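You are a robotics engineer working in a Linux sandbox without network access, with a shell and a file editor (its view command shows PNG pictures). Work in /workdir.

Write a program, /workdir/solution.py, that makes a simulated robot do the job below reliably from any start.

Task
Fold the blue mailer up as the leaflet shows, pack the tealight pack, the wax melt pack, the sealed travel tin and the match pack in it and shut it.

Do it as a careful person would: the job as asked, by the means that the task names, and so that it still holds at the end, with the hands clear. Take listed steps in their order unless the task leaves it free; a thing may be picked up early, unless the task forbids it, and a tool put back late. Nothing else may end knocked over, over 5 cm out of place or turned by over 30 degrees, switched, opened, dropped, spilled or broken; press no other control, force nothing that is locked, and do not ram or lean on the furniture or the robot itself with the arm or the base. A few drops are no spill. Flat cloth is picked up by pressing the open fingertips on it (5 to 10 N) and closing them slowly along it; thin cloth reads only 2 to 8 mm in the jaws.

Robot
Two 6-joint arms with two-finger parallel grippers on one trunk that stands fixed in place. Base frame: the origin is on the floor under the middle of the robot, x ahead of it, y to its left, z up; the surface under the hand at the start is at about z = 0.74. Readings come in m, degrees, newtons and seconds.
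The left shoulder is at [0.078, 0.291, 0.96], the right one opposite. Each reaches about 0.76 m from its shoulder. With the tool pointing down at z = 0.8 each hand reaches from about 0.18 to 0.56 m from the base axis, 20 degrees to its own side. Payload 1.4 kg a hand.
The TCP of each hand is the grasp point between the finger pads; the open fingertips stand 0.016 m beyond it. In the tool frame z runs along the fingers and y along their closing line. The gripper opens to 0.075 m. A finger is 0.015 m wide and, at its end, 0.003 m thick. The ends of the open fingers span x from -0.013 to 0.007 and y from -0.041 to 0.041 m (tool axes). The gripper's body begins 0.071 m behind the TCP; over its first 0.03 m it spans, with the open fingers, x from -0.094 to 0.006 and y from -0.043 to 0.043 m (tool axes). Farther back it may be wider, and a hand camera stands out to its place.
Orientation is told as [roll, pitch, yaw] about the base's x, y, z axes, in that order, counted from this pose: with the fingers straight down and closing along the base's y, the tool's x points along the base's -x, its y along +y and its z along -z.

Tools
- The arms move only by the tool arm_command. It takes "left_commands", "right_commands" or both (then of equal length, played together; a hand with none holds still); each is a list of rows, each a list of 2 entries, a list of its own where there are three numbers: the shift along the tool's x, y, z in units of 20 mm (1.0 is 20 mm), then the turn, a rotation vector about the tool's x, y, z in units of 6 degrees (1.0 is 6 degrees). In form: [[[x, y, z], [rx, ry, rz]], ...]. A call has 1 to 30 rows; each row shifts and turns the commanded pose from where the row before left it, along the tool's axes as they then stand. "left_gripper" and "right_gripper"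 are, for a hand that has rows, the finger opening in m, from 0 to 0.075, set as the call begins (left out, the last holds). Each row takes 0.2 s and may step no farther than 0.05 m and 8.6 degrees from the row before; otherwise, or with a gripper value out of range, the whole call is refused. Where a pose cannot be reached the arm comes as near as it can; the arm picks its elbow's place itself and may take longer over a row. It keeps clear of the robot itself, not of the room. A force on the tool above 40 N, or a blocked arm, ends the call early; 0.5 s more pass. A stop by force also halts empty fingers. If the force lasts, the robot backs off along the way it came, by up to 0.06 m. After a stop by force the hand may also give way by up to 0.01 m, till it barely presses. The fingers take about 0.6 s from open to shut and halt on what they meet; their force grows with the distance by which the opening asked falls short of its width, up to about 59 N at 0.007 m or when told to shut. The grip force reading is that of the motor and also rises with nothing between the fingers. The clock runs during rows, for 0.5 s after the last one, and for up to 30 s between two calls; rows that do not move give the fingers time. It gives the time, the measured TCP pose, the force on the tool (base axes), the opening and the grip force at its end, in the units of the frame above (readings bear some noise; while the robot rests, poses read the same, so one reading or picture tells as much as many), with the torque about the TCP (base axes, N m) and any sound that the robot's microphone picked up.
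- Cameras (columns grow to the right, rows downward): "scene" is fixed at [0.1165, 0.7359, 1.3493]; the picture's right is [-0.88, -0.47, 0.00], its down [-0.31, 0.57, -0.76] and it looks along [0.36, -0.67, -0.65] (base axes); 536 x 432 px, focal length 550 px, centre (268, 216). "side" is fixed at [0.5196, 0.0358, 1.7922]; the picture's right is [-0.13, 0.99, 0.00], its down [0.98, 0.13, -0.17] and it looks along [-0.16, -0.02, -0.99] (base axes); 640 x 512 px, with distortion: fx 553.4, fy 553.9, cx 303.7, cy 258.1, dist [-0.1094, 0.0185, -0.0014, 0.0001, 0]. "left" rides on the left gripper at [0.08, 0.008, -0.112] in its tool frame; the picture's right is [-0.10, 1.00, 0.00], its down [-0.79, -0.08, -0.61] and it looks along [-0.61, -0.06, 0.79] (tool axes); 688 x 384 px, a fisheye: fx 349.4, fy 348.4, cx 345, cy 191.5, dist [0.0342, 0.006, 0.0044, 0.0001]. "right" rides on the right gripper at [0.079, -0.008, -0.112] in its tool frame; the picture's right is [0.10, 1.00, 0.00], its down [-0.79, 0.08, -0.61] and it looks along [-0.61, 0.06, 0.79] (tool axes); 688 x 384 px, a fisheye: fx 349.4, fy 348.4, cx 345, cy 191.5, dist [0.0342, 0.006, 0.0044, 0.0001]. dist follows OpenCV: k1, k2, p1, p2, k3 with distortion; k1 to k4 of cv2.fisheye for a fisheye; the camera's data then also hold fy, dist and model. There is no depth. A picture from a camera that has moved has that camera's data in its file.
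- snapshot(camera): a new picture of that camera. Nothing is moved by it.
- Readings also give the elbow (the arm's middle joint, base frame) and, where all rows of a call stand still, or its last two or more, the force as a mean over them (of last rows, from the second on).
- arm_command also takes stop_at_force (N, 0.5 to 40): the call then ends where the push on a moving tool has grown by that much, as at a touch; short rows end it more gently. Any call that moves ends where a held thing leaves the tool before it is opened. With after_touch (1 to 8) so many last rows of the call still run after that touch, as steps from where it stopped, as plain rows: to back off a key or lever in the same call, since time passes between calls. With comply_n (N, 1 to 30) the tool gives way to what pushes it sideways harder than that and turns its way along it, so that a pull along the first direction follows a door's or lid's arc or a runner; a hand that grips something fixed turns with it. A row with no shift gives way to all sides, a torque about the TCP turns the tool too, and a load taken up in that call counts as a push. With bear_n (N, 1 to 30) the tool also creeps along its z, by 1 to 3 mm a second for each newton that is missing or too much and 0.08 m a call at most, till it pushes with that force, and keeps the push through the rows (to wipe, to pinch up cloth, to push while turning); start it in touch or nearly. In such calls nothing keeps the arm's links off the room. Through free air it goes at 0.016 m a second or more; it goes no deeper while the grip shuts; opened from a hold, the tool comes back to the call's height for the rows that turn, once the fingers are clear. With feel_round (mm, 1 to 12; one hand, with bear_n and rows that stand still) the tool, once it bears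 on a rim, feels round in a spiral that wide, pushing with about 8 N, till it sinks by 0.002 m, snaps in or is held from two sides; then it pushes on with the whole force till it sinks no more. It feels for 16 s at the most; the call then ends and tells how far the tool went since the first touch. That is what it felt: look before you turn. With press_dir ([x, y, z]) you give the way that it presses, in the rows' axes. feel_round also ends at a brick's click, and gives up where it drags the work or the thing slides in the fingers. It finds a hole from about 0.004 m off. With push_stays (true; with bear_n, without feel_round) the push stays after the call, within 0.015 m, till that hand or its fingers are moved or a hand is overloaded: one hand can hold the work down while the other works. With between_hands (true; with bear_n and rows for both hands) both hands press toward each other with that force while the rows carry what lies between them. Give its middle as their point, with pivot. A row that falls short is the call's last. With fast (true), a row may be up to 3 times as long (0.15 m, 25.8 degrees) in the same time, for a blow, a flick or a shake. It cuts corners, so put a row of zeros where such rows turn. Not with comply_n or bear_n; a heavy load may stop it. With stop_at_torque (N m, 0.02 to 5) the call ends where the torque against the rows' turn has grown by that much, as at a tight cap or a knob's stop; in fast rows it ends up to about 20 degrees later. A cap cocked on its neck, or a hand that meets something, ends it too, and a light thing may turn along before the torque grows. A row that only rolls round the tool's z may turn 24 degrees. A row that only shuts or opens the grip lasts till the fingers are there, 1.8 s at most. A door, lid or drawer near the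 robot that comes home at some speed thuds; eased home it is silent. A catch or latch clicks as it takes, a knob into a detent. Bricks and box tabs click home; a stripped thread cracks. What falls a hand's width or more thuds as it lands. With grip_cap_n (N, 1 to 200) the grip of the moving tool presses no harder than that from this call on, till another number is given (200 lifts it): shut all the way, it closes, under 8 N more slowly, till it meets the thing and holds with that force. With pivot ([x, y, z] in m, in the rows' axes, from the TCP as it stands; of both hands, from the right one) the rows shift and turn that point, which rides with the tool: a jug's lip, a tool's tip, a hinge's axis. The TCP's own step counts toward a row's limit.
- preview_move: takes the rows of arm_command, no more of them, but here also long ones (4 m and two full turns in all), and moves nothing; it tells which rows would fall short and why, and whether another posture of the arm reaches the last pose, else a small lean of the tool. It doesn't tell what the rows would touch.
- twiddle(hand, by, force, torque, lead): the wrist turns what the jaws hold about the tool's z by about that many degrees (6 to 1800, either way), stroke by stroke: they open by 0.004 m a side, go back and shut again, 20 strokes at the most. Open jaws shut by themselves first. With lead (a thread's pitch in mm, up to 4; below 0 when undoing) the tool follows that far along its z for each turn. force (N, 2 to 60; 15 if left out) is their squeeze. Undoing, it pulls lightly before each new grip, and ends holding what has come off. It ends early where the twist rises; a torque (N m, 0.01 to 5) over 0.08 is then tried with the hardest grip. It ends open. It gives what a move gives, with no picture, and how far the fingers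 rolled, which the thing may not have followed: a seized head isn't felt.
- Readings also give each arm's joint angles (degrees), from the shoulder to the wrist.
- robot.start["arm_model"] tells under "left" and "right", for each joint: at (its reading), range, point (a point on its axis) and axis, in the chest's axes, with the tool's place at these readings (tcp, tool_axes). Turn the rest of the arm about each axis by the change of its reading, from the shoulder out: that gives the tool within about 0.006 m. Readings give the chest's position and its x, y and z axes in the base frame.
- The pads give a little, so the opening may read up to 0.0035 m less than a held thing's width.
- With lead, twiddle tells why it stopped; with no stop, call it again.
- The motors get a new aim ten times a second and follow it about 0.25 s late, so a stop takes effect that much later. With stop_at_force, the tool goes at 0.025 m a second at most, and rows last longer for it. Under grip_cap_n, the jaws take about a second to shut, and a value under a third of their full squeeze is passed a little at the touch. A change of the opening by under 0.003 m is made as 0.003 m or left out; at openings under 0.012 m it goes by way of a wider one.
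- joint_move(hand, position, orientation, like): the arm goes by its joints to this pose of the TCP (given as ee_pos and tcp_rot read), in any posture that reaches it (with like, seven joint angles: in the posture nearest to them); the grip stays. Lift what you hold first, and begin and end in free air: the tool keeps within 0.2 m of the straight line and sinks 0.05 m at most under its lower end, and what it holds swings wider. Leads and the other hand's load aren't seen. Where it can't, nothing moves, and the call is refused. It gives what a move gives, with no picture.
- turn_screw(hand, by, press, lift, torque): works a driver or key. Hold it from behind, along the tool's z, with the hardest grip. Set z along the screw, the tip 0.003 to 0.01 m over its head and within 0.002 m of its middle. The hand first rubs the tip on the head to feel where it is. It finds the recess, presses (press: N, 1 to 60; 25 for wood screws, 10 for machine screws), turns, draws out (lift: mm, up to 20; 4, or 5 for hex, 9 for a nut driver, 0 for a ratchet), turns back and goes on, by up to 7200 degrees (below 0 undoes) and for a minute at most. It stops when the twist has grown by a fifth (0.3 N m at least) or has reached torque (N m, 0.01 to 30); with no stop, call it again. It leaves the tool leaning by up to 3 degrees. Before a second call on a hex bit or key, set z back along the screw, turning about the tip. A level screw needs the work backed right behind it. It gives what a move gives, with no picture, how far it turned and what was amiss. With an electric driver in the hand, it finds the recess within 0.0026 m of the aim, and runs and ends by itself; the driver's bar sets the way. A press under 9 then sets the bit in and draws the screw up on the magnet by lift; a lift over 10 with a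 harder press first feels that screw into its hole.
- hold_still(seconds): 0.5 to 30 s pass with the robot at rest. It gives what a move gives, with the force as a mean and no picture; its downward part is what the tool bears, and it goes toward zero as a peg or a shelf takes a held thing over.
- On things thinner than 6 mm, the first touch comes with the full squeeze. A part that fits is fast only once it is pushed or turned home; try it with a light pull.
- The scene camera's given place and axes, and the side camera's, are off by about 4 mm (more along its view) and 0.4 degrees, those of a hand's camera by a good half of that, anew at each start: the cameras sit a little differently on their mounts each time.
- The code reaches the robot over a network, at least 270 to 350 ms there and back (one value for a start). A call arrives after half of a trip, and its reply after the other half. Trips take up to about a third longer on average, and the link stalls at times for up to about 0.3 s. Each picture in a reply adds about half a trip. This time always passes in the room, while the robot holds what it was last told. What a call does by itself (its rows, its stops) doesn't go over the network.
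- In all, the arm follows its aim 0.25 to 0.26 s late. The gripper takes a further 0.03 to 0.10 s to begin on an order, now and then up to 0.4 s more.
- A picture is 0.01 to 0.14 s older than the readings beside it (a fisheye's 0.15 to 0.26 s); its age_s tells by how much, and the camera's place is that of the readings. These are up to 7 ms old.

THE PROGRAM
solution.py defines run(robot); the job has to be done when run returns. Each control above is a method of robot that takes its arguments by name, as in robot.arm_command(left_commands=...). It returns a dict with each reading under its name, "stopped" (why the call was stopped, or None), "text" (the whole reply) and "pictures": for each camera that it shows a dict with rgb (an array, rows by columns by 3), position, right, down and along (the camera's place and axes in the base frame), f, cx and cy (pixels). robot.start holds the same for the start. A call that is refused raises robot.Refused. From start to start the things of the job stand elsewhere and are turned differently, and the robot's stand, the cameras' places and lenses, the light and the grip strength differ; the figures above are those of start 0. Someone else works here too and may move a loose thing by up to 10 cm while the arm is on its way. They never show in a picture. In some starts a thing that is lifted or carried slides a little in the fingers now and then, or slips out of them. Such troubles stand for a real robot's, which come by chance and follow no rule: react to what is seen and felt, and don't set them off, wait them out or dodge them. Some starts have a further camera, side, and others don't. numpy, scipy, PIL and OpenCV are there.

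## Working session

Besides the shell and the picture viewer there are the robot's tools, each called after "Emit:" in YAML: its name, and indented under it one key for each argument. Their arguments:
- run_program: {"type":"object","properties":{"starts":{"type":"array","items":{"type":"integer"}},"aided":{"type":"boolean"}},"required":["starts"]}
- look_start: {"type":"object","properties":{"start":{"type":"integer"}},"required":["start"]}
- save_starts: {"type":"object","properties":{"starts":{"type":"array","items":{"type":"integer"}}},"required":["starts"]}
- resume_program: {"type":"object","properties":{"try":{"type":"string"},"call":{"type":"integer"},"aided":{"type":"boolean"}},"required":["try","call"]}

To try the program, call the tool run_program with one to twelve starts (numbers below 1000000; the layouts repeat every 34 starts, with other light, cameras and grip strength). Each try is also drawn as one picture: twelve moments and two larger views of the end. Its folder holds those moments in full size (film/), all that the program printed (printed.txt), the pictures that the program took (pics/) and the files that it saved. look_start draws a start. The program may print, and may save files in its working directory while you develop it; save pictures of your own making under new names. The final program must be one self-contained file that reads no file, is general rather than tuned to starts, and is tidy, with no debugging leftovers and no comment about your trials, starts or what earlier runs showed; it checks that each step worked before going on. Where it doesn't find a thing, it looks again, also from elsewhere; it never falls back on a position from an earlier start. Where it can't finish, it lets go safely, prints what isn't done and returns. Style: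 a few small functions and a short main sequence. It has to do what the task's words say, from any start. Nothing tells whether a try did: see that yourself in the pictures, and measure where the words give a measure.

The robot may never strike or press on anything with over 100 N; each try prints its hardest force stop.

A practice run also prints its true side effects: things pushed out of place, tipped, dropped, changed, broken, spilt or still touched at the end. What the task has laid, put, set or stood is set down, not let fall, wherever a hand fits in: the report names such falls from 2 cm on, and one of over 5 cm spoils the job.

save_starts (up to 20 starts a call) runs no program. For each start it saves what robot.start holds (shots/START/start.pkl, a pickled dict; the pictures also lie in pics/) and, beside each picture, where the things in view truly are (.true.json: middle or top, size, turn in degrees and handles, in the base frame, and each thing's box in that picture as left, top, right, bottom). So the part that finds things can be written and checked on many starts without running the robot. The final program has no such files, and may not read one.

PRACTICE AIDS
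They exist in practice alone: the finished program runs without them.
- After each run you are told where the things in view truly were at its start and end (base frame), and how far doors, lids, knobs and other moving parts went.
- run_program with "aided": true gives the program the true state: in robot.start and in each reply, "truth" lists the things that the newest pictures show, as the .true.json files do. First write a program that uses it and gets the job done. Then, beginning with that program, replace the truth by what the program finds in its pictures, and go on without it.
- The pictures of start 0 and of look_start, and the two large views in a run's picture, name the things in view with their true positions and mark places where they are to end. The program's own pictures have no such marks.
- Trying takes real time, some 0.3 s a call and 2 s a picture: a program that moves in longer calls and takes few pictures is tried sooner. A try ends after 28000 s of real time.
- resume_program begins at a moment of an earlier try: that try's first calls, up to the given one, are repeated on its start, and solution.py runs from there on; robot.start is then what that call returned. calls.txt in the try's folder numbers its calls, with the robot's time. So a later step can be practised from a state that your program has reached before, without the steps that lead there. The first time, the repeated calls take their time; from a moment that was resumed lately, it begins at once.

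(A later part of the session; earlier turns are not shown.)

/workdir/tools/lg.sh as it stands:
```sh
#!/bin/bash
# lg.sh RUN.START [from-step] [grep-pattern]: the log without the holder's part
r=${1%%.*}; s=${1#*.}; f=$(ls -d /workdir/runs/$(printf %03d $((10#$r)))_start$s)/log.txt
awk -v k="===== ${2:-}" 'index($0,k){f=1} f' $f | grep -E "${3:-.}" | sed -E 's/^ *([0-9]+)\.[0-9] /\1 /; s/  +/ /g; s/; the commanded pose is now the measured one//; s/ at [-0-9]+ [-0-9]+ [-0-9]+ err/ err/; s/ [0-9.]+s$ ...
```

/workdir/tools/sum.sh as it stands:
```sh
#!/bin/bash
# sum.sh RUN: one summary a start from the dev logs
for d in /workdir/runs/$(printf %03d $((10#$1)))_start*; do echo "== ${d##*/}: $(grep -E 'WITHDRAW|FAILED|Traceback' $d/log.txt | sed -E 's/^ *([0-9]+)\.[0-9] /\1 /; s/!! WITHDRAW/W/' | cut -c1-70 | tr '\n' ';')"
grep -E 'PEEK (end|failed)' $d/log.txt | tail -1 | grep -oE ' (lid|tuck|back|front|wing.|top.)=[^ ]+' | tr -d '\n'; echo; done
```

```bash
cd /workdir; W=210 tools/lg.sh 61.16 raise_back | head -60; tools/sum.sh 63
```

```text
156 c96 ===== raise_back
161 c97 crack_lid | R 0 281 54 e 0 -0 1 F -0.3 -0.2 -0.1 w28.1
164 c98 hover | L -2 101 71 e -2 1 -3 F 0.5 -0.3 0.9 w0.0
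164 c101 #41 LOOK hover n681 ag1.00 err -4 -0 0
169 c102 hold | L -1 99 6 e -1 -1 2 F 0.2 0.4 -7.7 w0.0
173 c103 crack_lid | L -1 100 5 e -1 -0 1 F 0.3 3.6 -14.3 w0.0 | R 1 271 5 e 1 2 1 F -0.2 -7.6 -3.6 w28.6
177 c104 crack_lid | L -1 100 5 e -1 -0 1 F 0.3 3.4 -13.9 w0.0 | R 3 250 87 e 3 6 -5 F -0.7 -7.1 -0.3 w28.6
182 c105 crack_lid | L -1 100 6 e -1 -0 2 F 0.2 0.3 -7.6 w0.0 | R -1 294 34 e -1 1 -3 F 0.0 -0.1 1.6 w28.1
184 c106 let_go | L -2 99 30 e -2 -1 -4 F 0.1 -0.6 1.4 w0.0
184 c109 #44 LOOK crack_lid n596 ag1.00 err -4 -0 0 lid=9(9)
188 c110 hover | L 2 -23 36 e 2 1 2 F -0.3 0.2 -0.2 w0.0
188 c113 #47 LOOK hover n632 ag0.99 err -4 -0 0
192 c114 hold | L -2 -23 6 e -2 1 2 F 0.6 0.4 -9.4 w0.0
196 c115 push_back_wall | L -2 -23 6 e -2 1 2 F 0.7 0.6 -9.4 w0.0 | R -1 268 28 e -1 3 -5 F 0.0 0.2 1.3 w0.0
202 c116 push_back_wall | L -3 -22 6 e -3 2 2 F 0.3 0.2 -10.5 w0.0 | R 2 82 103 e 2 1 4 F 0.0 -2.8 -0.8 w0.0
204 c117 push_back_wall | L -3 -22 6 e -3 2 2 F 0.5 0.8 -11.7 w0.0 | R 3 66 61 e 3 -4 14 F -0.0 -3.5 -2.5 w0.0
206 c118 sweep | L -3 -22 6 e -3 2 2 F 0.5 1.0 -12.3 w0.0 | R 3 50 60 e 3 -5 12 F -0.2 -2.7 -2.5 w0.0
206 c118 felt back 98>102.4 T3.1
207 c119 sweep | L -3 -23 6 e -3 1 2 F 0.5 1.3 -12.4 w0.0 | R 2 34 55 e 2 -7 10 F -0.4 -1.3 -2.7 w0.0
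207 c119 felt back 116>118.7 T2.3
208 c120 sweep | L -3 -22 6 e -3 2 2 F 0.4 0.4 -11.0 w0.0 | R 2 22 48 e 2 -7 10 F -0.3 -1.2 -3.3 w0.0
208 c120 felt back 134>132.6 T2.9
209 c121 sweep | L -3 -22 6 e -3 2 2 F 0.3 0.1 -10.9 w0.0 | R 3 19 44 e 3 -1 16 F 0.3 -4.3 -7.7 w0.0
209 c121 felt back 150>137.3 T8.4
211 c122 sweep | L -3 -22 6 e -3 2 2 F 0.4 1.3 -13.9 w0.0 | R 4 17 41 e 4 -3 14 F 0.2 -6.6 -10.9 w0.0
211 c122 felt back 150>140.5 T12.4
212 c123 sweep | L -3 -22 7 e -3 2 3 F 0.5 2.7 -16.4 w0.0 | R 4 15 39 e 4 -5 12 F 0.0 -7.6 -13.0 w0.0
212 c123 felt back 150>143.2 T14.8
213 c124 sweep | L -3 -22 7 e -3 2 3 F 0.5 3.3 -17.7 w0.0 | R 4 13 37 e 4 -6 10 F -0.1 -8.0 -13.8 w0.0
213 c124 felt back 150>145.6 T15.8
214 c125 sweep | L -3 -22 7 e -3 2 3 F 0.6 3.6 -18.3 w0.0 | R 4 13 37 e 4 -7 9 F -0.2 -8.3 -14.4 w0.0
214 c125 felt back 150>146.4 T16.4
215 c126 sweep | L -3 -22 7 e -3 2 3 F 0.6 3.8 -18.7 w0.0 | R 4 13 35 e 4 -7 8 F -0.1 -8.4 -14.5 w0.0
215 c126 felt back 150>147.7 T16.6
216 c127 sweep | L -3 -22 6 e -3 2 2 F 0.9 4.3 -18.8 w0.0 | R 4 12 34 e 4 -8 6 F -0.1 -8.0 -14.1 w0.0
216 c127 felt back 150>149.2 T16.2
228 c129 push_back_wall | L -2 -23 6 e -2 1 2 F 0.4 -0.0 -9.6 w0.0 | R -3 199 67 e -3 -1 -3 F -0.4 1.8 1.4 w0.0
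230 c130 let_go | L -2 -22 36 e -2 2 2 F 0.3 -0.5 -0.2 w0.0
232 c131 push_back_wall | L 28 -186 71 e -2 4 1 F -0.4 -1.5 1.1 w0.0
232 c134 #50 LOOK push_back_wall n540 ag0.99 err -4 -0 0 back=89(90) lid=-1(-1) bearL=-16(-25) bearR=-23(-25)
232 c134 ===== raise_front
237 c135 slip_under_front | R -4 61 257 e -4 -1 0 F 0.3 0.0 -0.6 w45.4
242 c136 slip_under_front | R -1 185 150 e -1 -2 1 F -0.0 -0.3 -0.1 w45.4
244 c137 slip_under_front | L 67 -91 5 e -1 1 2 F -0.2 -0.1 -0.4 w0.0
248 c138 slip_under_front | R -3 86 251 e -3 -2 -4 F -1.1 0.4 1.2 w45.4
250 c139 slip_under_front | R -53 0 199 e -3 0 -1 F -0.6 0.4 0.3 w0.0
252 c140 hover | R -26 22 96 e -6 0 2 F -0.0 -0.0 -0.5 w0.0
252 c143 #53 LOOK hover n339 ag0.99 err -5 4 -2 TILT9 front=29(0) back=80(87) bearR=-23(-19)
258 c144 hold | R -21 18 5 e -1 -4 1 F -0.2 0.5 -18.0 w0.0
261 c145 sweep | L 64 -88 36 e -4 3 2 F -0.1 2.3 3.8 w0.0 | R -23 17 5 e -3 -5 1 F 0.1 -1.4 -23.3 w0.0
261 c145 felt front 50>54.6 T4.2
262 c146 sweep | L 66 -72 44 e -2 -2 -2 F -0.4 3.9 1.9 w0.0 | R -23 17 5 e -3 -5 1 F 0.2 -1.8 -22.6 w0.0
262 c146 felt front 80>77.0 T4.3
264 c147 sweep | L 66 -47 45 e -2 -1 -1 F -0.3 3.4 -0.5 w0.0 | R -23 17 5 e -3 -5 1 F 0.1 -1.7 -22.4 w0.0
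264 c147 felt front 110>109.4 T3.4
265 c148 sweep | L 66 -33 41 e -2 -1 2 F -0.4 3.0 -2.1 w0.0 | R -21 19 5 e -1 -3 1 F 0.1 -1.0 -21.0 w0.0
265 c148 felt front 130>127.5 T3.7
267 c149 sweep | L 66 -33 41 e -2 -1 2 F -0.4 3.3 -2.3 w0.0 | R -22 17 5 e -2 -5 1 F 0.1 -1.1 -21.2 w0.0
267 c149 felt front 130>127.3 T4.0
268 c150 sweep | L 66 -32 40 e -2 0 1 F -0.3 3.0 -2.1 w0.0 | R -22 17 5 e -2 -5 1 F 0.1 -1.3 -21.5 w0.0
== 063_start1: 222 c124 W the right hand cannot reach that far;254 c150 W the wax melt pack is nowhere to be seen;279 c173 W the wax melt pack is nowhere to be seen;304 c196 W the wax melt pack is nowhere to be seen;316 c202 FAILED the wax melt pack is nowhere to be seen;
 front=7(0) back=83(?) lid=-8(-3)
== 063_start11: 213 c116 W the left hand cannot reach that far;247 c143 W the left hand cannot reach that far;267 c164 W the left hand cannot reach that far;286 c185 W the left hand cannot reach that far;288 c188 FAILED the left hand cannot reach that far;
 back=89(86)
== 063_start12: 184 c101 W the right hand cannot reach that far;219 c128 W the tealight pack is nowhere to be seen;252 c155 W the tealight pack is nowhere to be seen;286 c182 W the tealight pack is nowhere to be seen;305 c191 FAILED the tealight pack is nowhere to be seen;
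 front=15(0) back=84(89) lid=-6(-3) topL=2(?)
== 063_start13: 190 c106 W the finger is not under the front wall;287 c160 W the right hand cannot reach that far;339 c198 W the right hand cannot reach that far;390 c236 W the right hand cannot reach that far;442 c274 W the right hand cannot reach that far;455 c280 FAILED the right hand cannot reach that far;
 front=82(?) back=73(77) lid=-2(-5) topR=3(?)
== 063_start2: 229 c125 W the finger is not under the front wall;284 c160 W a hand could not get to its place;321 c185 W the left hand cannot reach that far;363 c214 W the left hand cannot reach that far;373 c220 FAILED the left hand cannot reach that far;
 back=116(98) lid=-4(5)
== 063_start26: 241 c130 W the right hand cannot reach that far;257 c143 W the mailer does not look as it should;266 c150 W the mailer does not look as it should;275 c157 W the mailer does not look as it should;285 c160 FAILED the mailer does not look as it should;
 back=103(?) lid=-4(?)
== 063_start4: 216 c116 W the left hand cannot reach that far;250 c142 W the sealed travel tin is nowhere to be seen;278 c165 W the sealed travel tin is nowhere to be seen;306 c188 W the sealed travel tin is nowhere to be seen;319 c194 FAILED the sealed travel tin is nowhere to be seen;
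 front=9(1) back=79(76) lid=-8(-10) wingR=-3(?)
== 063_start5: 211 c118 W the right hand cannot reach that far;238 c137 W the right hand cannot reach that far;250 c150 W the right hand cannot reach that far;263 c163 W the right hand cannot reach that far;265 c166 FAILED the right hand cannot reach that far;
 back=89(?)
== 063_start6: 248 c169 W the match pack does not come into view under the hand;426 c260 W the left hand cannot reach that far;460 c288 W the sealed travel tin is nowhere to be seen;495 c316 W the sealed travel tin is nowhere to be seen;531 c344 W the sealed travel tin is nowhere to be seen;550 c353 FAILED the sealed travel tin is nowhere to be seen;
 back=78(?)
== 063_start7: 211 c116 W the right hand cannot reach that far;240 c137 W the right hand cannot reach that far;254 c152 W the right hand cannot reach that far;270 c167 W the right hand cannot reach that far;272 c170 FAILED the right hand cannot reach that far;
 back=97(?) lid=-4(1)
== 063_start8: 211 c116 W the right hand cannot reach that far;244 c142 W the tealight pack is nowhere to be seen;271 c165 W the tealight pack is nowhere to be seen;297 c188 W the tealight pack is nowhere to be seen;309 c194 FAILED the tealight pack is nowhere to be seen;
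 back=72(80) lid=-4(-8) topL=3(?)
== 063_start9: 569 c298 W a side wall does not click home;623 c330 W stopped in row 11 (left hand): the force on the tool passed;677 c362 W stopped in row 12 (left hand): the force on the tool passed;731 c394 W stopped in row 13 (left hand): the force on the tool passed;748 c403 FAILED stopped in row 13 (left hand): the force on the tool p;
 front=90(?) back=90(?) lid=-14(?) tuck=2(?) topL=49(40) wingL=-19(?) topR=78(80) wingR=-3(1)
```

```bash
cd /workdir; for r in 059 061 063; do for d in runs/${r}_start*; do echo -n "${d##*/}: "; awk '/===== raise_back/{f=1} /===== raise_front/{f=0} f' $d/log.txt | awk '/felt back/{a=$0; b=prev} /LOOK.*push_back_wall/{ if(!done){c=$0; done=1; A=a; B=b}} {prev=$0} END{print A, "|", B, "|", c}' | sed -E 's/ +/ /g; s/[0-9.]+ c[0-9]+ //g; s/push_back_wall\/sweep//; s/\| L [^|]*F/| LF/; s/w0.0//g; s/#[0-9]+ LOOK [a-z_\/]+ n[0-9]+//; s/at [-0-9]+ [-0-9]+ [-0-9]+//' | cut -c1-220; done; done
```

```text
059_start10:  | |  ag1.00  err -9 -2 0 0.5s
059_start16:  | |  ag0.99  err -4 0 0 0.6s
059_start18:  | |  ag0.98  err -7 -1 -0 0.5s
059_start24:  | |  ag1.00  err -5 -1 0 0.5s
059_start26:  | |  ag1.00  err -3 -4 -0 0.5s
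059_start7:  | |  ag1.00  err -8 6 -0 0.6s
061_start0:  felt back 150>149.0 T14.3 |  | LF -0.9 -6.8 -12.6  | R -2 -26 6 e -2 -2 2 F 0.2 5.1 -19.9  |  ag0.99  err 4 1 -1 back=92(90) lid=-2(-0) bearL=-12(-25) bearR=-24(-25) 0.8s
061_start1:  felt back 150>149.1 T13.5 |  | LF 0.9 4.7 -18.1  | R 3 11 34 e 3 -9 7 F -0.7 -6.0 -12.3  |  ag0.98  err 1 2 1 back=91(92) lid=-0(-1) bearL=-14(-28) bearR=-26(-28) 0.8s
061_start10:  felt back 150>150.7 T15.7 |  | LF 1.7 5.8 -20.0  | R 3 11 33 e 3 -9 5 F -0.1 -8.4 -13.3  |  ag0.99  err -10 -1 1 back=92(92) lid=-1(-1) bearL=-19(-29) bearR=-12(-29) 0.7s
061_start14:  felt back 150>149.1 T15.1 |  | LF 0.1 -7.5 -13.2  | R -1 -25 5 e -1 -1 1 F 1.9 5.7 -19.0  |  ag1.00  err -11 -2 -1 back=90(90) lid=-1(-1) bearL=-12(-24) bearR=-24(-24) 0.8s
061_start16:  felt back 150>149.2 T16.2 |  | LF 0.9 4.3 -18.8  | R 4 12 34 e 4 -8 6 F -0.1 -8.0 -14.1  |  ag0.99  err -4 -0 0 back=89(90) lid=-1(-1) bearL=-16(-25) bearR=-23(-25) 0.7s
061_start18:  felt back 150>148.7 T17.7 |  | LF -0.0 -9.1 -15.2  | R -3 -24 4 e -3 0 0 F 1.4 5.4 -18.7  |  ag0.94  err -6 -1 -0 back=90(90) lid=-1(-0) bearL=-18(-23) bearR=-23(-23) 0.7s
061_start2:  felt back 150>157.0 T8.8 |  | LF 1.4 4.1 -17.5  | R -4 -8 35 e -4 -28 8 F 0.5 -1.6 -9.1  |  ag0.93  err -7 0 0 back=55(25) lid=-9(82) tuck=1(-28) bearL=-10(0) bearR=-14(0) 0.7s
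061_start24:  felt back 150>149.4 T15.2 |  | LF -0.5 -7.4 -13.4  | R -2 -24 5 e -2 -0 1 F 0.9 5.3 -18.2  |  ag0.99  err -5 -1 -0 back=91(91) lid=-1(-0) bearL=-12(-27) bearR=-22(-27) 0.7s
061_start26:  felt back 150>148.7 T7.2 |  | LF 1.0 3.7 -14.5  | R -4 -9 49 e -4 -29 22 F 0.6 -0.2 -8.7  |  ag0.81  err -3 -3 -0 back=88(32) lid=-7(84) tuck=-1(-19) bearL=-13(0) bearR=-12(0) 2.2s
061_start5:  felt back 150>148.6 T14.9 |  | LF 1.2 4.3 -17.9  | R 4 11 35 e 4 -9 8 F -0.0 -7.3 -13.1  |  ag0.99  err -6 2 -0 back=89(88) lid=-1(-0) bearL=-20(-19) bearR=-12(-19) 0.8s
061_start7:  felt back 150>148.6 T15.2 |  | LF 0.3 4.1 -16.8  | R 4 12 34 e 4 -7 7 F 0.4 -7.8 -13.1  |  ag0.99  err -8 6 0 back=88(87) lid=1(1) bearL=-15(-14) bearR=-15(-14) 0.8s
061_start9:  felt back 150>152.7 T3.9 |  | LF 0.7 1.3 -12.7  | R -4 -4 40 e -4 -24 12 F 0.2 1.3 -5.4  |  ag0.96  err -6 2 1 back=54(23) lid=-8(83) tuck=1(-26) bearL=-11(0) bearR=-13(0) 0.8s
063_start1:  felt back 150>149.5 T24.4 |  | LF 1.3 8.5 -22.7  | R 2 29 22 e 2 8 -5 F -0.9 -13.4 -20.5  |  ag0.90  err -6 -5 3 TILT20 back=97(91) lid=-6(-2) bearL=-12(-42) bearR=-12(-42) 2.3s
063_start11:  felt back 150>148.6 T24.6 |  | LF 0.8 -14.2 -20.0  | R -1 -25 6 e -1 -1 2 F 1.6 7.6 -22.4  |  ag0.89  err -30 34 -18 TILT21 back=95(87) lid=-4(-1) bearL=-12(-29) bearR=-11(-29) 2.5s
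063_start12:  felt back 150>150.0 T25.6 |  | LF 0.7 7.2 -21.3  | R 3 26 23 e 3 5 -4 F 0.6 -16.0 -20.0  |  ag0.90  err -12 -11 1 TILT19 back=97(90) lid=-5(-4) bearL=-12(-39) bearR=-12(-39) 2.5s
063_start13:  felt back 150>152.8 T25.7 |  | LF 1.1 -14.9 -21.0  | R -4 -25 6 e -4 -1 2 F 0.7 7.7 -23.8  |  ag0.98  err -9 0 -0 back=96(96) lid=-3(-2) bearL=-12(-40) bearR=-13(-40) 0.7s
063_start2:  felt back 150>153.9 T23.7 |  | LF 1.3 7.2 -21.8  | R 1 26 21 e 1 5 -6 F 0.0 -13.4 -19.6  |  ag0.98  err -5 0 1 back=97(96) lid=-2(-2) bearL=-13(-41) bearR=-9(-41) 0.7s
063_start26:  felt back 150>141.6 T28.3 |  | LF 1.6 8.5 -24.1  | R 3 32 26 e 3 11 -1 F 0.2 -16.8 -23.0  |  ag0.89  err -15 -45 21 TILT20 back=103(93) lid=-4(-2) bearL=-12(-44) bearR=-12(-44) 2.7s
063_start4:  felt back 150>150.8 T20.5 |  | LF -1.6 -11.8 -16.8  | R 0 -22 4 e 0 2 -0 F -0.3 4.6 -19.8  |  ag0.92  err -22 17 -17 TILT20 back=86(89) lid=-5(-9) bearL=-12(-38) bearR=-12(-38) 2.4s
063_start5:  felt back 150>150.1 T24.4 |  | LF 1.4 5.8 -21.2  | R 3 26 23 e 3 5 -4 F -0.1 -14.3 -19.8  |  ag0.87  err -37 -18 12 TILT20 back=93(89) lid=-4(-4) bearL=-12(-37) bearR=-11(-37) 2.4s
063_start6:  felt back 150>149.7 T25.8 |  | LF 1.7 -15.9 -20.3  | R -0 -27 5 e -0 -3 1 F -0.1 7.3 -23.0  |  ag0.88  err -28 35 -16 TILT20 back=98(86) lid=-4(-1) bearL=-12(-25) 2.6s
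063_start7:  felt back 150>151.1 T25.7 |  | LF 0.3 6.7 -20.7  | R 1 27 22 e 1 6 -5 F 0.8 -15.2 -20.8  |  ag0.88  err -15 -20 13 TILT20 back=93(90) lid=-4(-2) bearL=-12(-37) bearR=-12(-37) 2.4s
063_start8:  felt back 150>151.3 T24.4 |  | LF -0.7 7.6 -22.4  | R 3 28 21 e 3 7 -6 F -0.9 -14.2 -19.9  |  ag0.90  err -16 -23 19 TILT21 back=87(89) lid=-5(-8) bearL=-12(-39) bearR=-12(-39) 2.3s
063_start9:  felt back 150>150.2 T24.4 |  | LF 1.5 7.2 -21.8  | R 2 27 23 e 2 6 -4 F -0.9 -13.2 -20.5  |  ag0.98  err -5 1 1 back=94(94) lid=-10(-11) bearL=-12(-41) bearR=-11(-41) 0.7s
```

```bash
cd /workdir; W=200 tools/lg.sh 63.2 raise_front | head -14; W=200 tools/lg.sh 63.13 raise_front | head -14; W=200 tools/lg.sh 63.9 raise_front | head -10; ls runs/063_start2/film | head -20; cat runs/063_start2/calls.txt | sed -n 112,122p | cut -c1-200
```

```text
199 c111 ===== raise_front
205 c112 slip_under_front | R -2 38 258 e -2 -2 2 F 0.9 0.3 -0.6 w44.6
209 c113 slip_under_front | R 1 171 161 e 1 -0 -1 F -0.5 0.5 0.8 w44.6
212 c114 slip_under_front | L 69 -93 4 e 1 -1 1 F -0.1 0.2 -0.5 w0.0
215 c115 slip_under_front | R -0 67 252 e -0 -0 -5 F -0.8 0.6 1.4 w44.6
217 c116 slip_under_front | R -49 2 201 e 1 2 1 F -0.4 0.1 -0.1 w0.0
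219 c117 hover | R -18 24 95 e 2 2 1 F -0.0 -0.1 -0.3 w0.0
219 c120 #42 LOOK hover n514 ag0.97 err -5 0 0 back=93(92) bearR=-9(-32)
223 c121 hover | R -21 24 90 e -1 2 -4 F 0.1 -0.2 1.2 w0.0
223 c124 #45 LOOK hover n497 ag0.98 err -4 0 0 bearR=-8(-32)
229 c125 hold | R -22 21 4 e -2 -1 0 F 0.7 0.2 -17.9 w0.0
229 c125 !! WITHDRAW the finger is not under the front wall
229 c126 #46 PEEK failed err -4 0 0 back=92(91) bearL=-13(-34) bearR=-8(-32)
244 c132 joint_move
161 c92 ===== raise_front
166 c93 slip_under_front | L -1 48 254 e -1 4 -3 F -1.2 0.7 0.5 w45.1
170 c94 slip_under_front | L 1 172 160 e 1 -2 -0 F -1.6 0.6 1.1 w45.1
173 c95 slip_under_front | R 69 -93 6 e 1 -1 3 F 0.1 1.2 -1.2 w0.0
177 c96 slip_under_front | L -2 71 251 e -2 -0 -6 F -1.5 0.4 1.5 w45.1
179 c97 slip_under_front | L -47 2 199 e 3 2 -1 F -1.1 0.5 0.8 w0.0
181 c98 hover | L -19 21 96 e 1 -1 2 F -0.1 0.0 -0.7 w0.0
181 c101 #40 LOOK hover n502 ag0.97 err -9 -0 0 back=92(92) bearL=-12(-32)
184 c102 hover | L -21 25 87 e -1 3 -7 F -0.6 -0.0 2.3 w0.0
184 c105 #43 LOOK hover n513 ag0.97 err -9 -0 0 bearL=-12(-32)
190 c106 hold | L -22 19 3 e -2 -3 -1 F 1.2 0.0 -17.4 w0.0
190 c106 !! WITHDRAW the finger is not under the front wall
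190 c107 #44 PEEK failed err -9 -0 0 back=92(92) bearL=-12(-32) bearR=-12(-33)
205 c113 joint_move
204 c112 ===== raise_front
209 c113 slip_under_front | R -1 73 257 e -1 3 1 F 0.2 0.2 -0.4 w45.1
213 c114 slip_under_front | R 1 191 146 e 1 -3 3 F 0.5 -0.6 -0.8 w45.4
216 c115 slip_under_front | L 68 -94 3 e 0 -2 0 F -0.2 0.2 -0.4 w0.0
219 c116 slip_under_front | R -0 94 250 e -0 -2 -4 F -0.8 0.6 1.3 w45.1
221 c117 slip_under_front | R -49 -1 203 e 1 -1 3 F 0.3 -0.1 -1.0 w0.0
223 c118 hover | R -21 22 98 e -1 -0 4 F 0.2 -0.0 -1.1 w0.0
223 c121 #43 LOOK hover n458 ag0.99 err -4 2 0 TILT4 front=14(0) bearR=-11(-32)
227 c122 hover | R -23 22 89 e -3 -0 -5 F 0.3 -0.5 1.2 w0.0
227 c125 #46 LOOK hover n441 ag0.98 err -5 1 0 TILT4 front=14(0) bearR=-10(-32)
00_0s.png
01_20s.png
02_56s.png
03_80s.png
04_98s.png
05_131s.png
06_159s.png
07_221s.png
08_249s.png
09_289s.png
10_364s.png
11_375s.png
112 205.0 s arm_command
113 209.2 s arm_command
114 212.0 s arm_command
115 215.8 s arm_command
116 217.7 s arm_command
117 219.3 s arm_command
118 219.7 s snapshot
119 220.2 s snapshot
120 220.7 s snapshot
121 223.7 s arm_command
122 224.0 s snapshot
```

```bash
cd /workdir; for d in runs/061_start* runs/063_start{2,9,13}; do echo -n "${d##*/}: "; grep -E 'LOOK|=====' $d/log.txt | awk '/===== raise_front/{if(!s){print prev; f=1; s=1; next}} f==1{print; f=0} {prev=$0}' | grep -oE 'at [-0-9]+ [-0-9]+ [-0-9]+|TILT[0-9]+| back=[^ ]+| front=[^ ]+' | tr '\n' ' '; echo; done; cat tools/dry.py; cat /tmp/d1.py
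```

```text
061_start0: at 387 -55 352  back=92(90) at 388 -49 353 TILT8  front=26(0)  back=84(88) 
061_start1: at 389 66 188  back=91(92) at 389 56 188 TILT7  front=24(0)  back=82(89) 
061_start10: at 389 62 189  back=92(92) at 391 54 187 TILT9  front=28(0)  back=81(89) 
061_start14: at 392 -65 -5  back=90(90) at 393 -57 -4 TILT7  front=26(0)  back=80(87) 
061_start16: at 341 58 188  back=89(90) at 341 51 186 TILT9  front=29(0)  back=80(87) 
061_start18: at 319 -60 -8  back=90(90) at 320 -54 -7 TILT8  front=26(0)  back=79(86) 
061_start2: 
061_start24: at 390 -54 354  back=91(91) at 389 -47 355 TILT8  front=27(0)  back=81(88) 
061_start26: at 388 88 193  back=88(32) at 400 91 193  back=92(32) 
061_start5: at 397 57 188  back=89(88) at 397 54 185 TILT9  front=29(0)  back=79(85) 
061_start7: at 396 58 188  back=88(87) at 398 54 186 TILT9  front=29(0)  back=76(84) 
061_start9: 
063_start2: at 384 58 187  back=97(96) at 396 25 181  back=93(92) 
063_start9: at 392 60 187  back=94(94) at 396 41 186 TILT4  front=14(0) 
063_start13: at 380 -61 348  back=96(96) at 393 -31 352  back=92(92) 
"""Dry run of the steps with ideal arms: prints clearances per move.  usage: from dry import *; job=make(x,y,yaw,**angles); step(job)"""
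import sys; sys.path.insert(0,'/workdir/tools')
from model import *
import inspect, fold, items, pack
from lid import *
SHOW=[]
def commanded(h,sp):
    T=sp[0]; K=KIN[h]; q,m=K.ik(T); tau=K.jac(q)[1].T@sum(np.r_[F,np.cross(P-T[:3,3],F)] for F,P in zip(sp[1::2],sp[2::2])); s=tau/SPRING
    return K.fk(q+(1+FLEX)*s/max(1,np.degrees(abs(s).max())/13))[0], np.degrees(abs(s).max())
def bodygap(P):
    v=np.vstack([v for n,v in P if n not in('upper','fore')]); a,b=v[:,0]-.16,v[:,2]-.875
    return round(1000*np.where((a>0)|(b>0),np.hypot(np.maximum(a,0),np.maximum(b,0)),np.maximum(a,b)).min())
def stand(x,y,a): return ('stand',apply(lying([x,y,np.radians(a)]),np.array([[h*.5+d,w,h*.866] for h in (0,.3) for w in (-.207,.207) for d in (0,.01)])))
STANDS=[stand(.591,.103,12),stand(.591,-.103,-12),stand(.6,-.055,-10),stand(.6,.055,10)]
class DryHand:
    def __init__(s,h,T): s.h=h; s.kin=KIN[h]; s.sp=(T,np.zeros(3),T[:3,3]); s.w=75; s.name=NAME[h]; s.item=0
    def true(s): return s.sp[0]
    def push(s): return s.sp[1]
    def opening(s): return max(s.w,s.item)
    reaches=Hand.reaches
class Dry:
    def __init__(s,x,y,yaw,**ang):
        s.belief=Belief(); s.belief.reset('place',[x,y,np.radians(yaw)],0.001); s.on=True; s.quiet=False; s.worst={}; s.n=0; s.draw=set(); s.views=((0,35),(90,5),(0,89)); s.clicks=0; s.fixed=[]
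        for k,v in ang.items(): s.belief.reset(k,v,1)
        s.hands={h:DryHand(h,PARK[h]) for h in 'LR'}
    def mailer(s): return mailer_parts(s.belief.place(),s.belief.angles())
    def move(s,grip=None,**o):
        paths={h:o[h] if isinstance(o[h],list) else [o[h]] for h in 'LR' if h in o}
        paths={h:[a if isinstance(a,tuple) else (a,np.zeros(3),a[:3,3]) for a in p] for h,p in paths.items()}
        for h,w in (grip or {}).items(): s.hands[h].w=w
        s.n+=1; worst={}
        fr=[f for f in inspect.stack()[1:] if f.function not in('work','help','hold','let_go','sweep','pinch','bear','heel','go')][0]
        if fr.function=='latch_side': s.clicks+=0.6
        def note(k,v,tag=''):
            if k not in worst or v<worst[k][0]: worst[k]=(v,tag)
        for i in range(max([len(p) for p in paths.values()]+[0])):
            A={h:s.hands[h].sp for h in 'LR'}; B={h:paths[h][min(i,len(paths[h])-1)] if h in paths else A[h] for h in 'LR'}
            g=[apart(A[h][0],B[h][0]) for h in 'LR']; k=int(max(1,*[np.ceil(max(d/0.03,a/20)) for d,a in g]))
            for j in range(k):
                t=(j+1)/k
                for h in 'LR': s.hands[h].sp=(blend(A[h][0],B[h][0],t),A[h][1]*(1-t)+B[h][1]*t,A[h][2]*(1-t)+B[h][2]*t,*B[h][3:])
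                if not s.on: continue
                G=s.mailer(); P={};C={}
                for h in 'LR':
                    H=s.hands[h]; w=H.opening()/1000; P[h],q,m=arm_parts(h,H.sp[0],w); C[h]=P[h]
                    if np.abs(H.sp[1]).max()>0:
                        c,sprung=commanded(h,H.sp); C[h],q,m2=arm_parts(h,c,w); m=min(m,m2); note(h+' spring',-round(sprung))
                    if h in paths:
                        note(h+' ik',round(m),'@%d'%i); note(h+' body',bodygap(C[h])); note(h+' low',*lowest(P[h]))
                        for d,a,b in clearance(P[h],STANDS,0.03)[:1]: note(h+' stand',d,a+'@%d'%i)
                    for d,a,b in ([] if s.quiet else clearance(P[h],G,0.012)):
                        if h in paths: note(h+' '+b+(':f' if a[:2] in('f+','f-') else ':'+a),d,'@%d'%i)
                for nm,Q in (('LR',P),('cmdLR',C)):
                    for d,a,b in clearance(Q["L"],Q["R"],0.05)[:1]: note(nm,d,a+'/'+b+'@%d'%i)
        lim={'ik':15,'body':30,'low':28,'spring':-9}
        o=' '.join('%s=%s%s'%(k,v,t and '('+t+')') for k,(v,t) in sorted(worst.items()) if v<lim.get(k[2:],99))
        if s.quiet:
            for k,(v,t) in worst.items():
                k=k.split()[-1]
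                if k in('ik','body','cmdLR','stand') and v<s.worst.get((fr.function,k),(99,))[0]: s.worst[fr.function,k]=(v,fr.lineno)
        elif s.on: print('%2d %s:%d'%(s.n,fr.function,fr.lineno),o)
        if s.n in s.draw: s.show()
        if -s.n in s.draw: s.show(True)
    def report(s,lim=dict(ik=8,body=12,cmdLR=22,stand=12)):
        return ' '.join('%s:%d.%s=%d'%(f,l,k,v) for (f,k),(v,l) in s.worst.items() if v<lim[k])
    def send(s,paths,grip=None,**o):
        for h,w in (grip or {}).items(): s.hands[h].w=w
    def view(s,c): return None
    def pause(s,t): pass
    def show(s,cmd=False):
        G=[(s.mailer(),(230,150,70))]+[(arm_parts(h,commanded(h,s.hands[h].sp)[0] if cmd else s.hands[h].sp[0],s.hands[h].opening()/1000)[0],c) for h,c in (('L',(90,200,90)),('R',(90,90,230)))]
        SHOW.extend(render(G,v,s.belief.place()[:3,3]+[0,0,0.1],1100) for v in s.views)
def _look(job,*a,**k):
    if job.angle('lid')==7: job.expect(lid=9)
Job.look=_look
items.note_items=lambda job,views,names,*a:list(names)
def _holds(job,name): job.rig.hands[SIDE[name]].item=ITEMS[name][1]; return True
def _in(job,name): job.rig.hands[SIDE[name]].item=0; return True
items.holds=pack.holds=_holds; pack.in_mailer=_in
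def make(x,y,yaw,far=0.7,**ang):
    job=Job(Dry(x,y,yaw,**ang)); job.items=dict(zip(ITEMS,map(np.array,([.43,.31,0],[.53,.31,1.57],[.43,-.31,0],[.33,-.3,0.5]))))
    job.room=Room(np.array([x,y,np.radians(yaw)]),job.items); job.room.far=far; return job
def out(cols=3,sc=0.8):
    if SHOW: mont(SHOW,cols,'/workdir/view/a.png',sc)
import sys; sys.path.insert(0,'/workdir/tools')
from dry import *
for x,y,yaw in eval(sys.argv[1]):
    job=make(x,y,yaw,far=x+0.219); job.rig.quiet=True
    for step in (raise_back,raise_front,face_robot): step(job)
    print(x,y,yaw,job.rig.report(),flush=True)
```

```bash
cd /workdir; W=170 tools/lg.sh 63.2 raise_front | sed -n 14,45p; W=170 tools/lg.sh 63.13 raise_front | sed -n 14,50p
```

```text
244 c132 joint_move
245 c133 joint_move
247 c138 #50 LOOK regain n54 ag0.76 err -73 -43 -17 TILT21 back=94(78) bearL=-13(-30) bearR=-8(-30)
254 c139 fly | L -28 -512 177 e 0 1 2 F -0.3 -0.2 -0.8 w74.9 | R 158 -6 177 e -1 -0 2 F 0.1 0.3 -0.7 w75.1
254 c140 #51 ITEM seek_items | tealig unseen (in view at [0.317, 0.301, 0.749]) | wax me unseen (in view at [0.436, 0.303, 0.749])
254 c141 #52 ITEM seek_items | sealed unseen (in view at [0.275, -0.386, 0.75]) | match unseen (in view at [0.598, -0.283, 0.748])
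259 c142 fly | L -193 -608 173 e 1 2 -2 F 0.0 -0.1 0.8 w74.9 | R 100 175 173 e 4 -3 -2 F -0.2 0.4 0.5 w75.1
259 c143 #53 ITEM seek_items | tealig 311 303 -0 err -6 2 -0 | wax me unseen (in view at [0.436, 0.303, 0.749])
259 c144 #54 ITEM seek_items | sealed unseen (in view at [0.267, -0.405, 0.75]) | match 601 -320 -36 err -10 -2 4
263 c145 fly | L -174 -342 176 e -1 -1 0 F -0.1 0.2 -0.0 w74.9 | R -61 -43 175 e 1 -2 -0 F -0.3 0.1 -0.0 w75.1
263 c146 #55 ITEM seek_items | wax me unseen (in view at [0.436, 0.303, 0.749])
263 c147 #56 ITEM seek_items | sealed unseen (in view at [0.267, -0.405, 0.75])
267 c148 fly | L -26 -652 177 e -2 0 2 F 0.3 0.2 -0.7 w74.9 | R 253 100 177 e -1 1 2 F 0.2 -0.4 -0.8 w75.1
267 c149 #57 ITEM seek_items | wax me unseen (in view at [0.436, 0.303, 0.749])
267 c150 #58 ITEM seek_items | sealed unseen (in view at [0.267, -0.405, 0.75])
271 c151 fly | L 5 -343 174 e 1 -0 -0 F -0.2 -0.0 0.2 w74.9 | R 71 -157 177 e -3 -2 2 F 0.1 0.1 -0.6 w75.1
271 c152 #59 ITEM seek_items | wax me unseen (in view at [0.436, 0.303, 0.749])
271 c153 #60 ITEM seek_items | sealed unseen (in view at [0.267, -0.405, 0.75])
271 c157 #64 ITEM seek_items | wax me 432 308 10 err -4 5 10 | sealed 262 -405 -56 err -5 -0 -82
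278 c158 fly | L -208 -511 175 e 1 -2 -0 F -0.0 0.1 -0.0 w74.9 | R 23 111 175 e 3 1 0 F -0.2 -0.1 -0.5 w75.1
281 c159 slip_under_front | R 0 48 255 e 0 -0 -2 F -1.2 0.7 1.7 w45.0
281 c160 !! slip_under_front right hand out of reach, approached as far as the arm can: row 8 (row 8: the arm would meet the robot's body; short by 0.009 m and 1.0 degree
284 c160 !! WITHDRAW a hand could not get to its place
284 c161 #65 PEEK failed err -63 130 6 back=94(79) lid=-1(-5) bearL=-13(?) bearR=-8(-34)
284 c161 joint_move
285 c162 joint_move
287 c167 #69 LOOK regain n838 ag0.98 err -5 -1 0 bearR=-8(-34)
296 c168 fly | L -334 -539 175 e 1 -0 0 F -0.2 -0.2 -0.2 w74.9 | R -93 -34 174 e -1 -0 -0 F 0.0 0.3 0.4 w75.1
296 c169 #70 ITEM seek_items | tealig 312 302 0 err -5 1 0 | wax me 432 304 -0 err -4 1 -0
296 c170 #71 ITEM seek_items | sealed unseen (in view at [0.267, -0.405, 0.75]) | match 603 -316 143 err -8 2 3
299 c171 fly | R 49 -114 174 e -0 -1 -0 F -0.5 0.4 0.5 w75.1
299 c172 #72 ITEM seek_items | sealed unseen (in view at [0.267, -0.405, 0.75])
205 c113 joint_move
206 c114 joint_move
208 c119 #48 LOOK regain n686 ag0.95 err -8 -1 -0 back=92(78) lid=-3(-4) bearL=-25(-30)
214 c120 fly | L -109 227 175 e 3 -1 -0 F -0.3 -0.0 -0.1 w74.9 | R 165 -562 174 e -1 3 -1 F -0.2 -0.1 0.8 w74.9
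214 c121 #49 ITEM seek_items | tealig 347 317 169 err -9 1 -0 | wax me unseen (in view at [0.514, 0.309, 0.749])
214 c122 #50 ITEM seek_items | sealed 479 -399 2 err -7 0 80 | match unseen (in view at [0.567, -0.309, 0.748])
217 c123 fly | L 56 267 179 e -3 1 4 F 0.4 0.1 -1.2 w74.9 | R 324 -490 178 e -1 -1 3 F 0.3 0.4 -1.0 w74.9
217 c124 #51 ITEM seek_items | wax me 509 308 70 err -5 -1 -0
217 c125 #52 ITEM seek_items | match 566 -307 102 err -1 2 -1
220 c126 fly | L -130 127 172 e -2 0 -3 F -0.3 -0.1 2.5 w74.9 | R 93 -496 174 e 3 1 -1 F -0.1 -0.2 0.2 w74.9
223 c127 slip_under_front | L -2 63 257 e -2 1 0 F 0.7 0.2 -0.6 w45.1
227 c128 slip_under_front | L -0 187 151 e -0 -1 1 F 0.0 -0.2 -0.4 w45.1
233 c129 slip_under_front | R 70 -91 6 e 2 1 3 F -0.1 1.1 -1.0 w0.0
237 c130 slip_under_front | L -2 88 253 e -2 -1 -3 F -0.5 0.1 0.6 w45.1
239 c131 slip_under_front | L -48 1 202 e 2 1 2 F 0.4 0.2 -0.8 w0.0
241 c132 hover | L -22 23 96 e -2 1 2 F 0.3 0.1 -1.6 w0.0
241 c135 #55 LOOK hover n157 ag0.99 err -12 -2 1 TILT9 front=30(0) back=68(77) bearL=-25(-26)
246 c136 hold | L -20 21 2 e 0 -1 -2 F 0.7 0.2 -15.8 w0.0
249 c137 sweep | L -20 21 1 e 0 -1 -3 F 0.9 -1.7 -19.7 w0.0 | R 66 -84 37 e -2 7 3 F -0.1 0.4 4.9 w0.0
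249 c137 felt front 50>59.2 T3.1
251 c138 sweep | L -20 25 -0 e 0 3 -4 F 0.4 -2.4 -17.3 w0.0 | R 70 -73 37 e 2 -3 -9 F -1.0 1.6 3.5 w0.0
251 c138 felt front 80>73.0 T2.7
252 c139 sweep | L -20 27 -1 e -0 5 -5 F 0.2 -3.2 -17.2 w0.0 | R 78 -58 33 e 10 -10 -13 F -1.3 6.0 0.0 w0.0
252 c139 felt front 108>96.2 T6.0
254 c140 sweep | L -21 27 -2 e -1 5 -6 F 0.2 -3.6 -17.6 w0.0 | R 77 -45 18 e 9 -13 -20 F -1.3 5.6 -1.5 w0.0
254 c140 felt front 130>132.9 T5.3
256 c141 sweep | L -21 26 -1 e -1 4 -5 F 0.2 -1.9 -14.8 w0.0 | R 74 -46 5 e 6 -24 -24 F -1.4 5.7 -4.8 w0.0
256 c141 felt front 147>166.7 T6.3
260 c142 raise_front | L -22 26 -1 e -2 4 -5 F 0.0 -0.8 -12.8 w0.0 | R 58 -171 67 e -2 -1 -3 F 0.5 -1.1 0.8 w0.0
263 c143 let_go | L -20 24 92 e 0 2 -2 F -0.2 -0.7 1.2 w0.0
263 c146 #58 LOOK raise_front n81 ag0.85 err -16 -17 -8 front=70(32) back=68(87) fearL=-8(-0) bearL=-25(-32) fearR=-8(-0)
263 c146 ===== fold_ears
270 c147 fly | R 69 -499 174 e 1 4 -1 F 0.2 -0.3 0.1 w0.0
271 c148 hover | L -9 -55 84 e 1 3 -1 F -0.4 -0.2 0.7 w40.0
271 c151 #61 LOOK hover n103 ag0.94 err -13 -15 -5 front=69(32) back=68(87) fearL=-7(-0) bearL=-25(-32) fearR=-8(-0)
276 c152 pinch | L -9 -60 26 e 1 -2 1 F -0.0 -0.0 -0.7 w40.0
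277 c153 pinch | L -9 -59 26 e 1 -1 1 F -0.1 0.0 -0.5 w0.0
```

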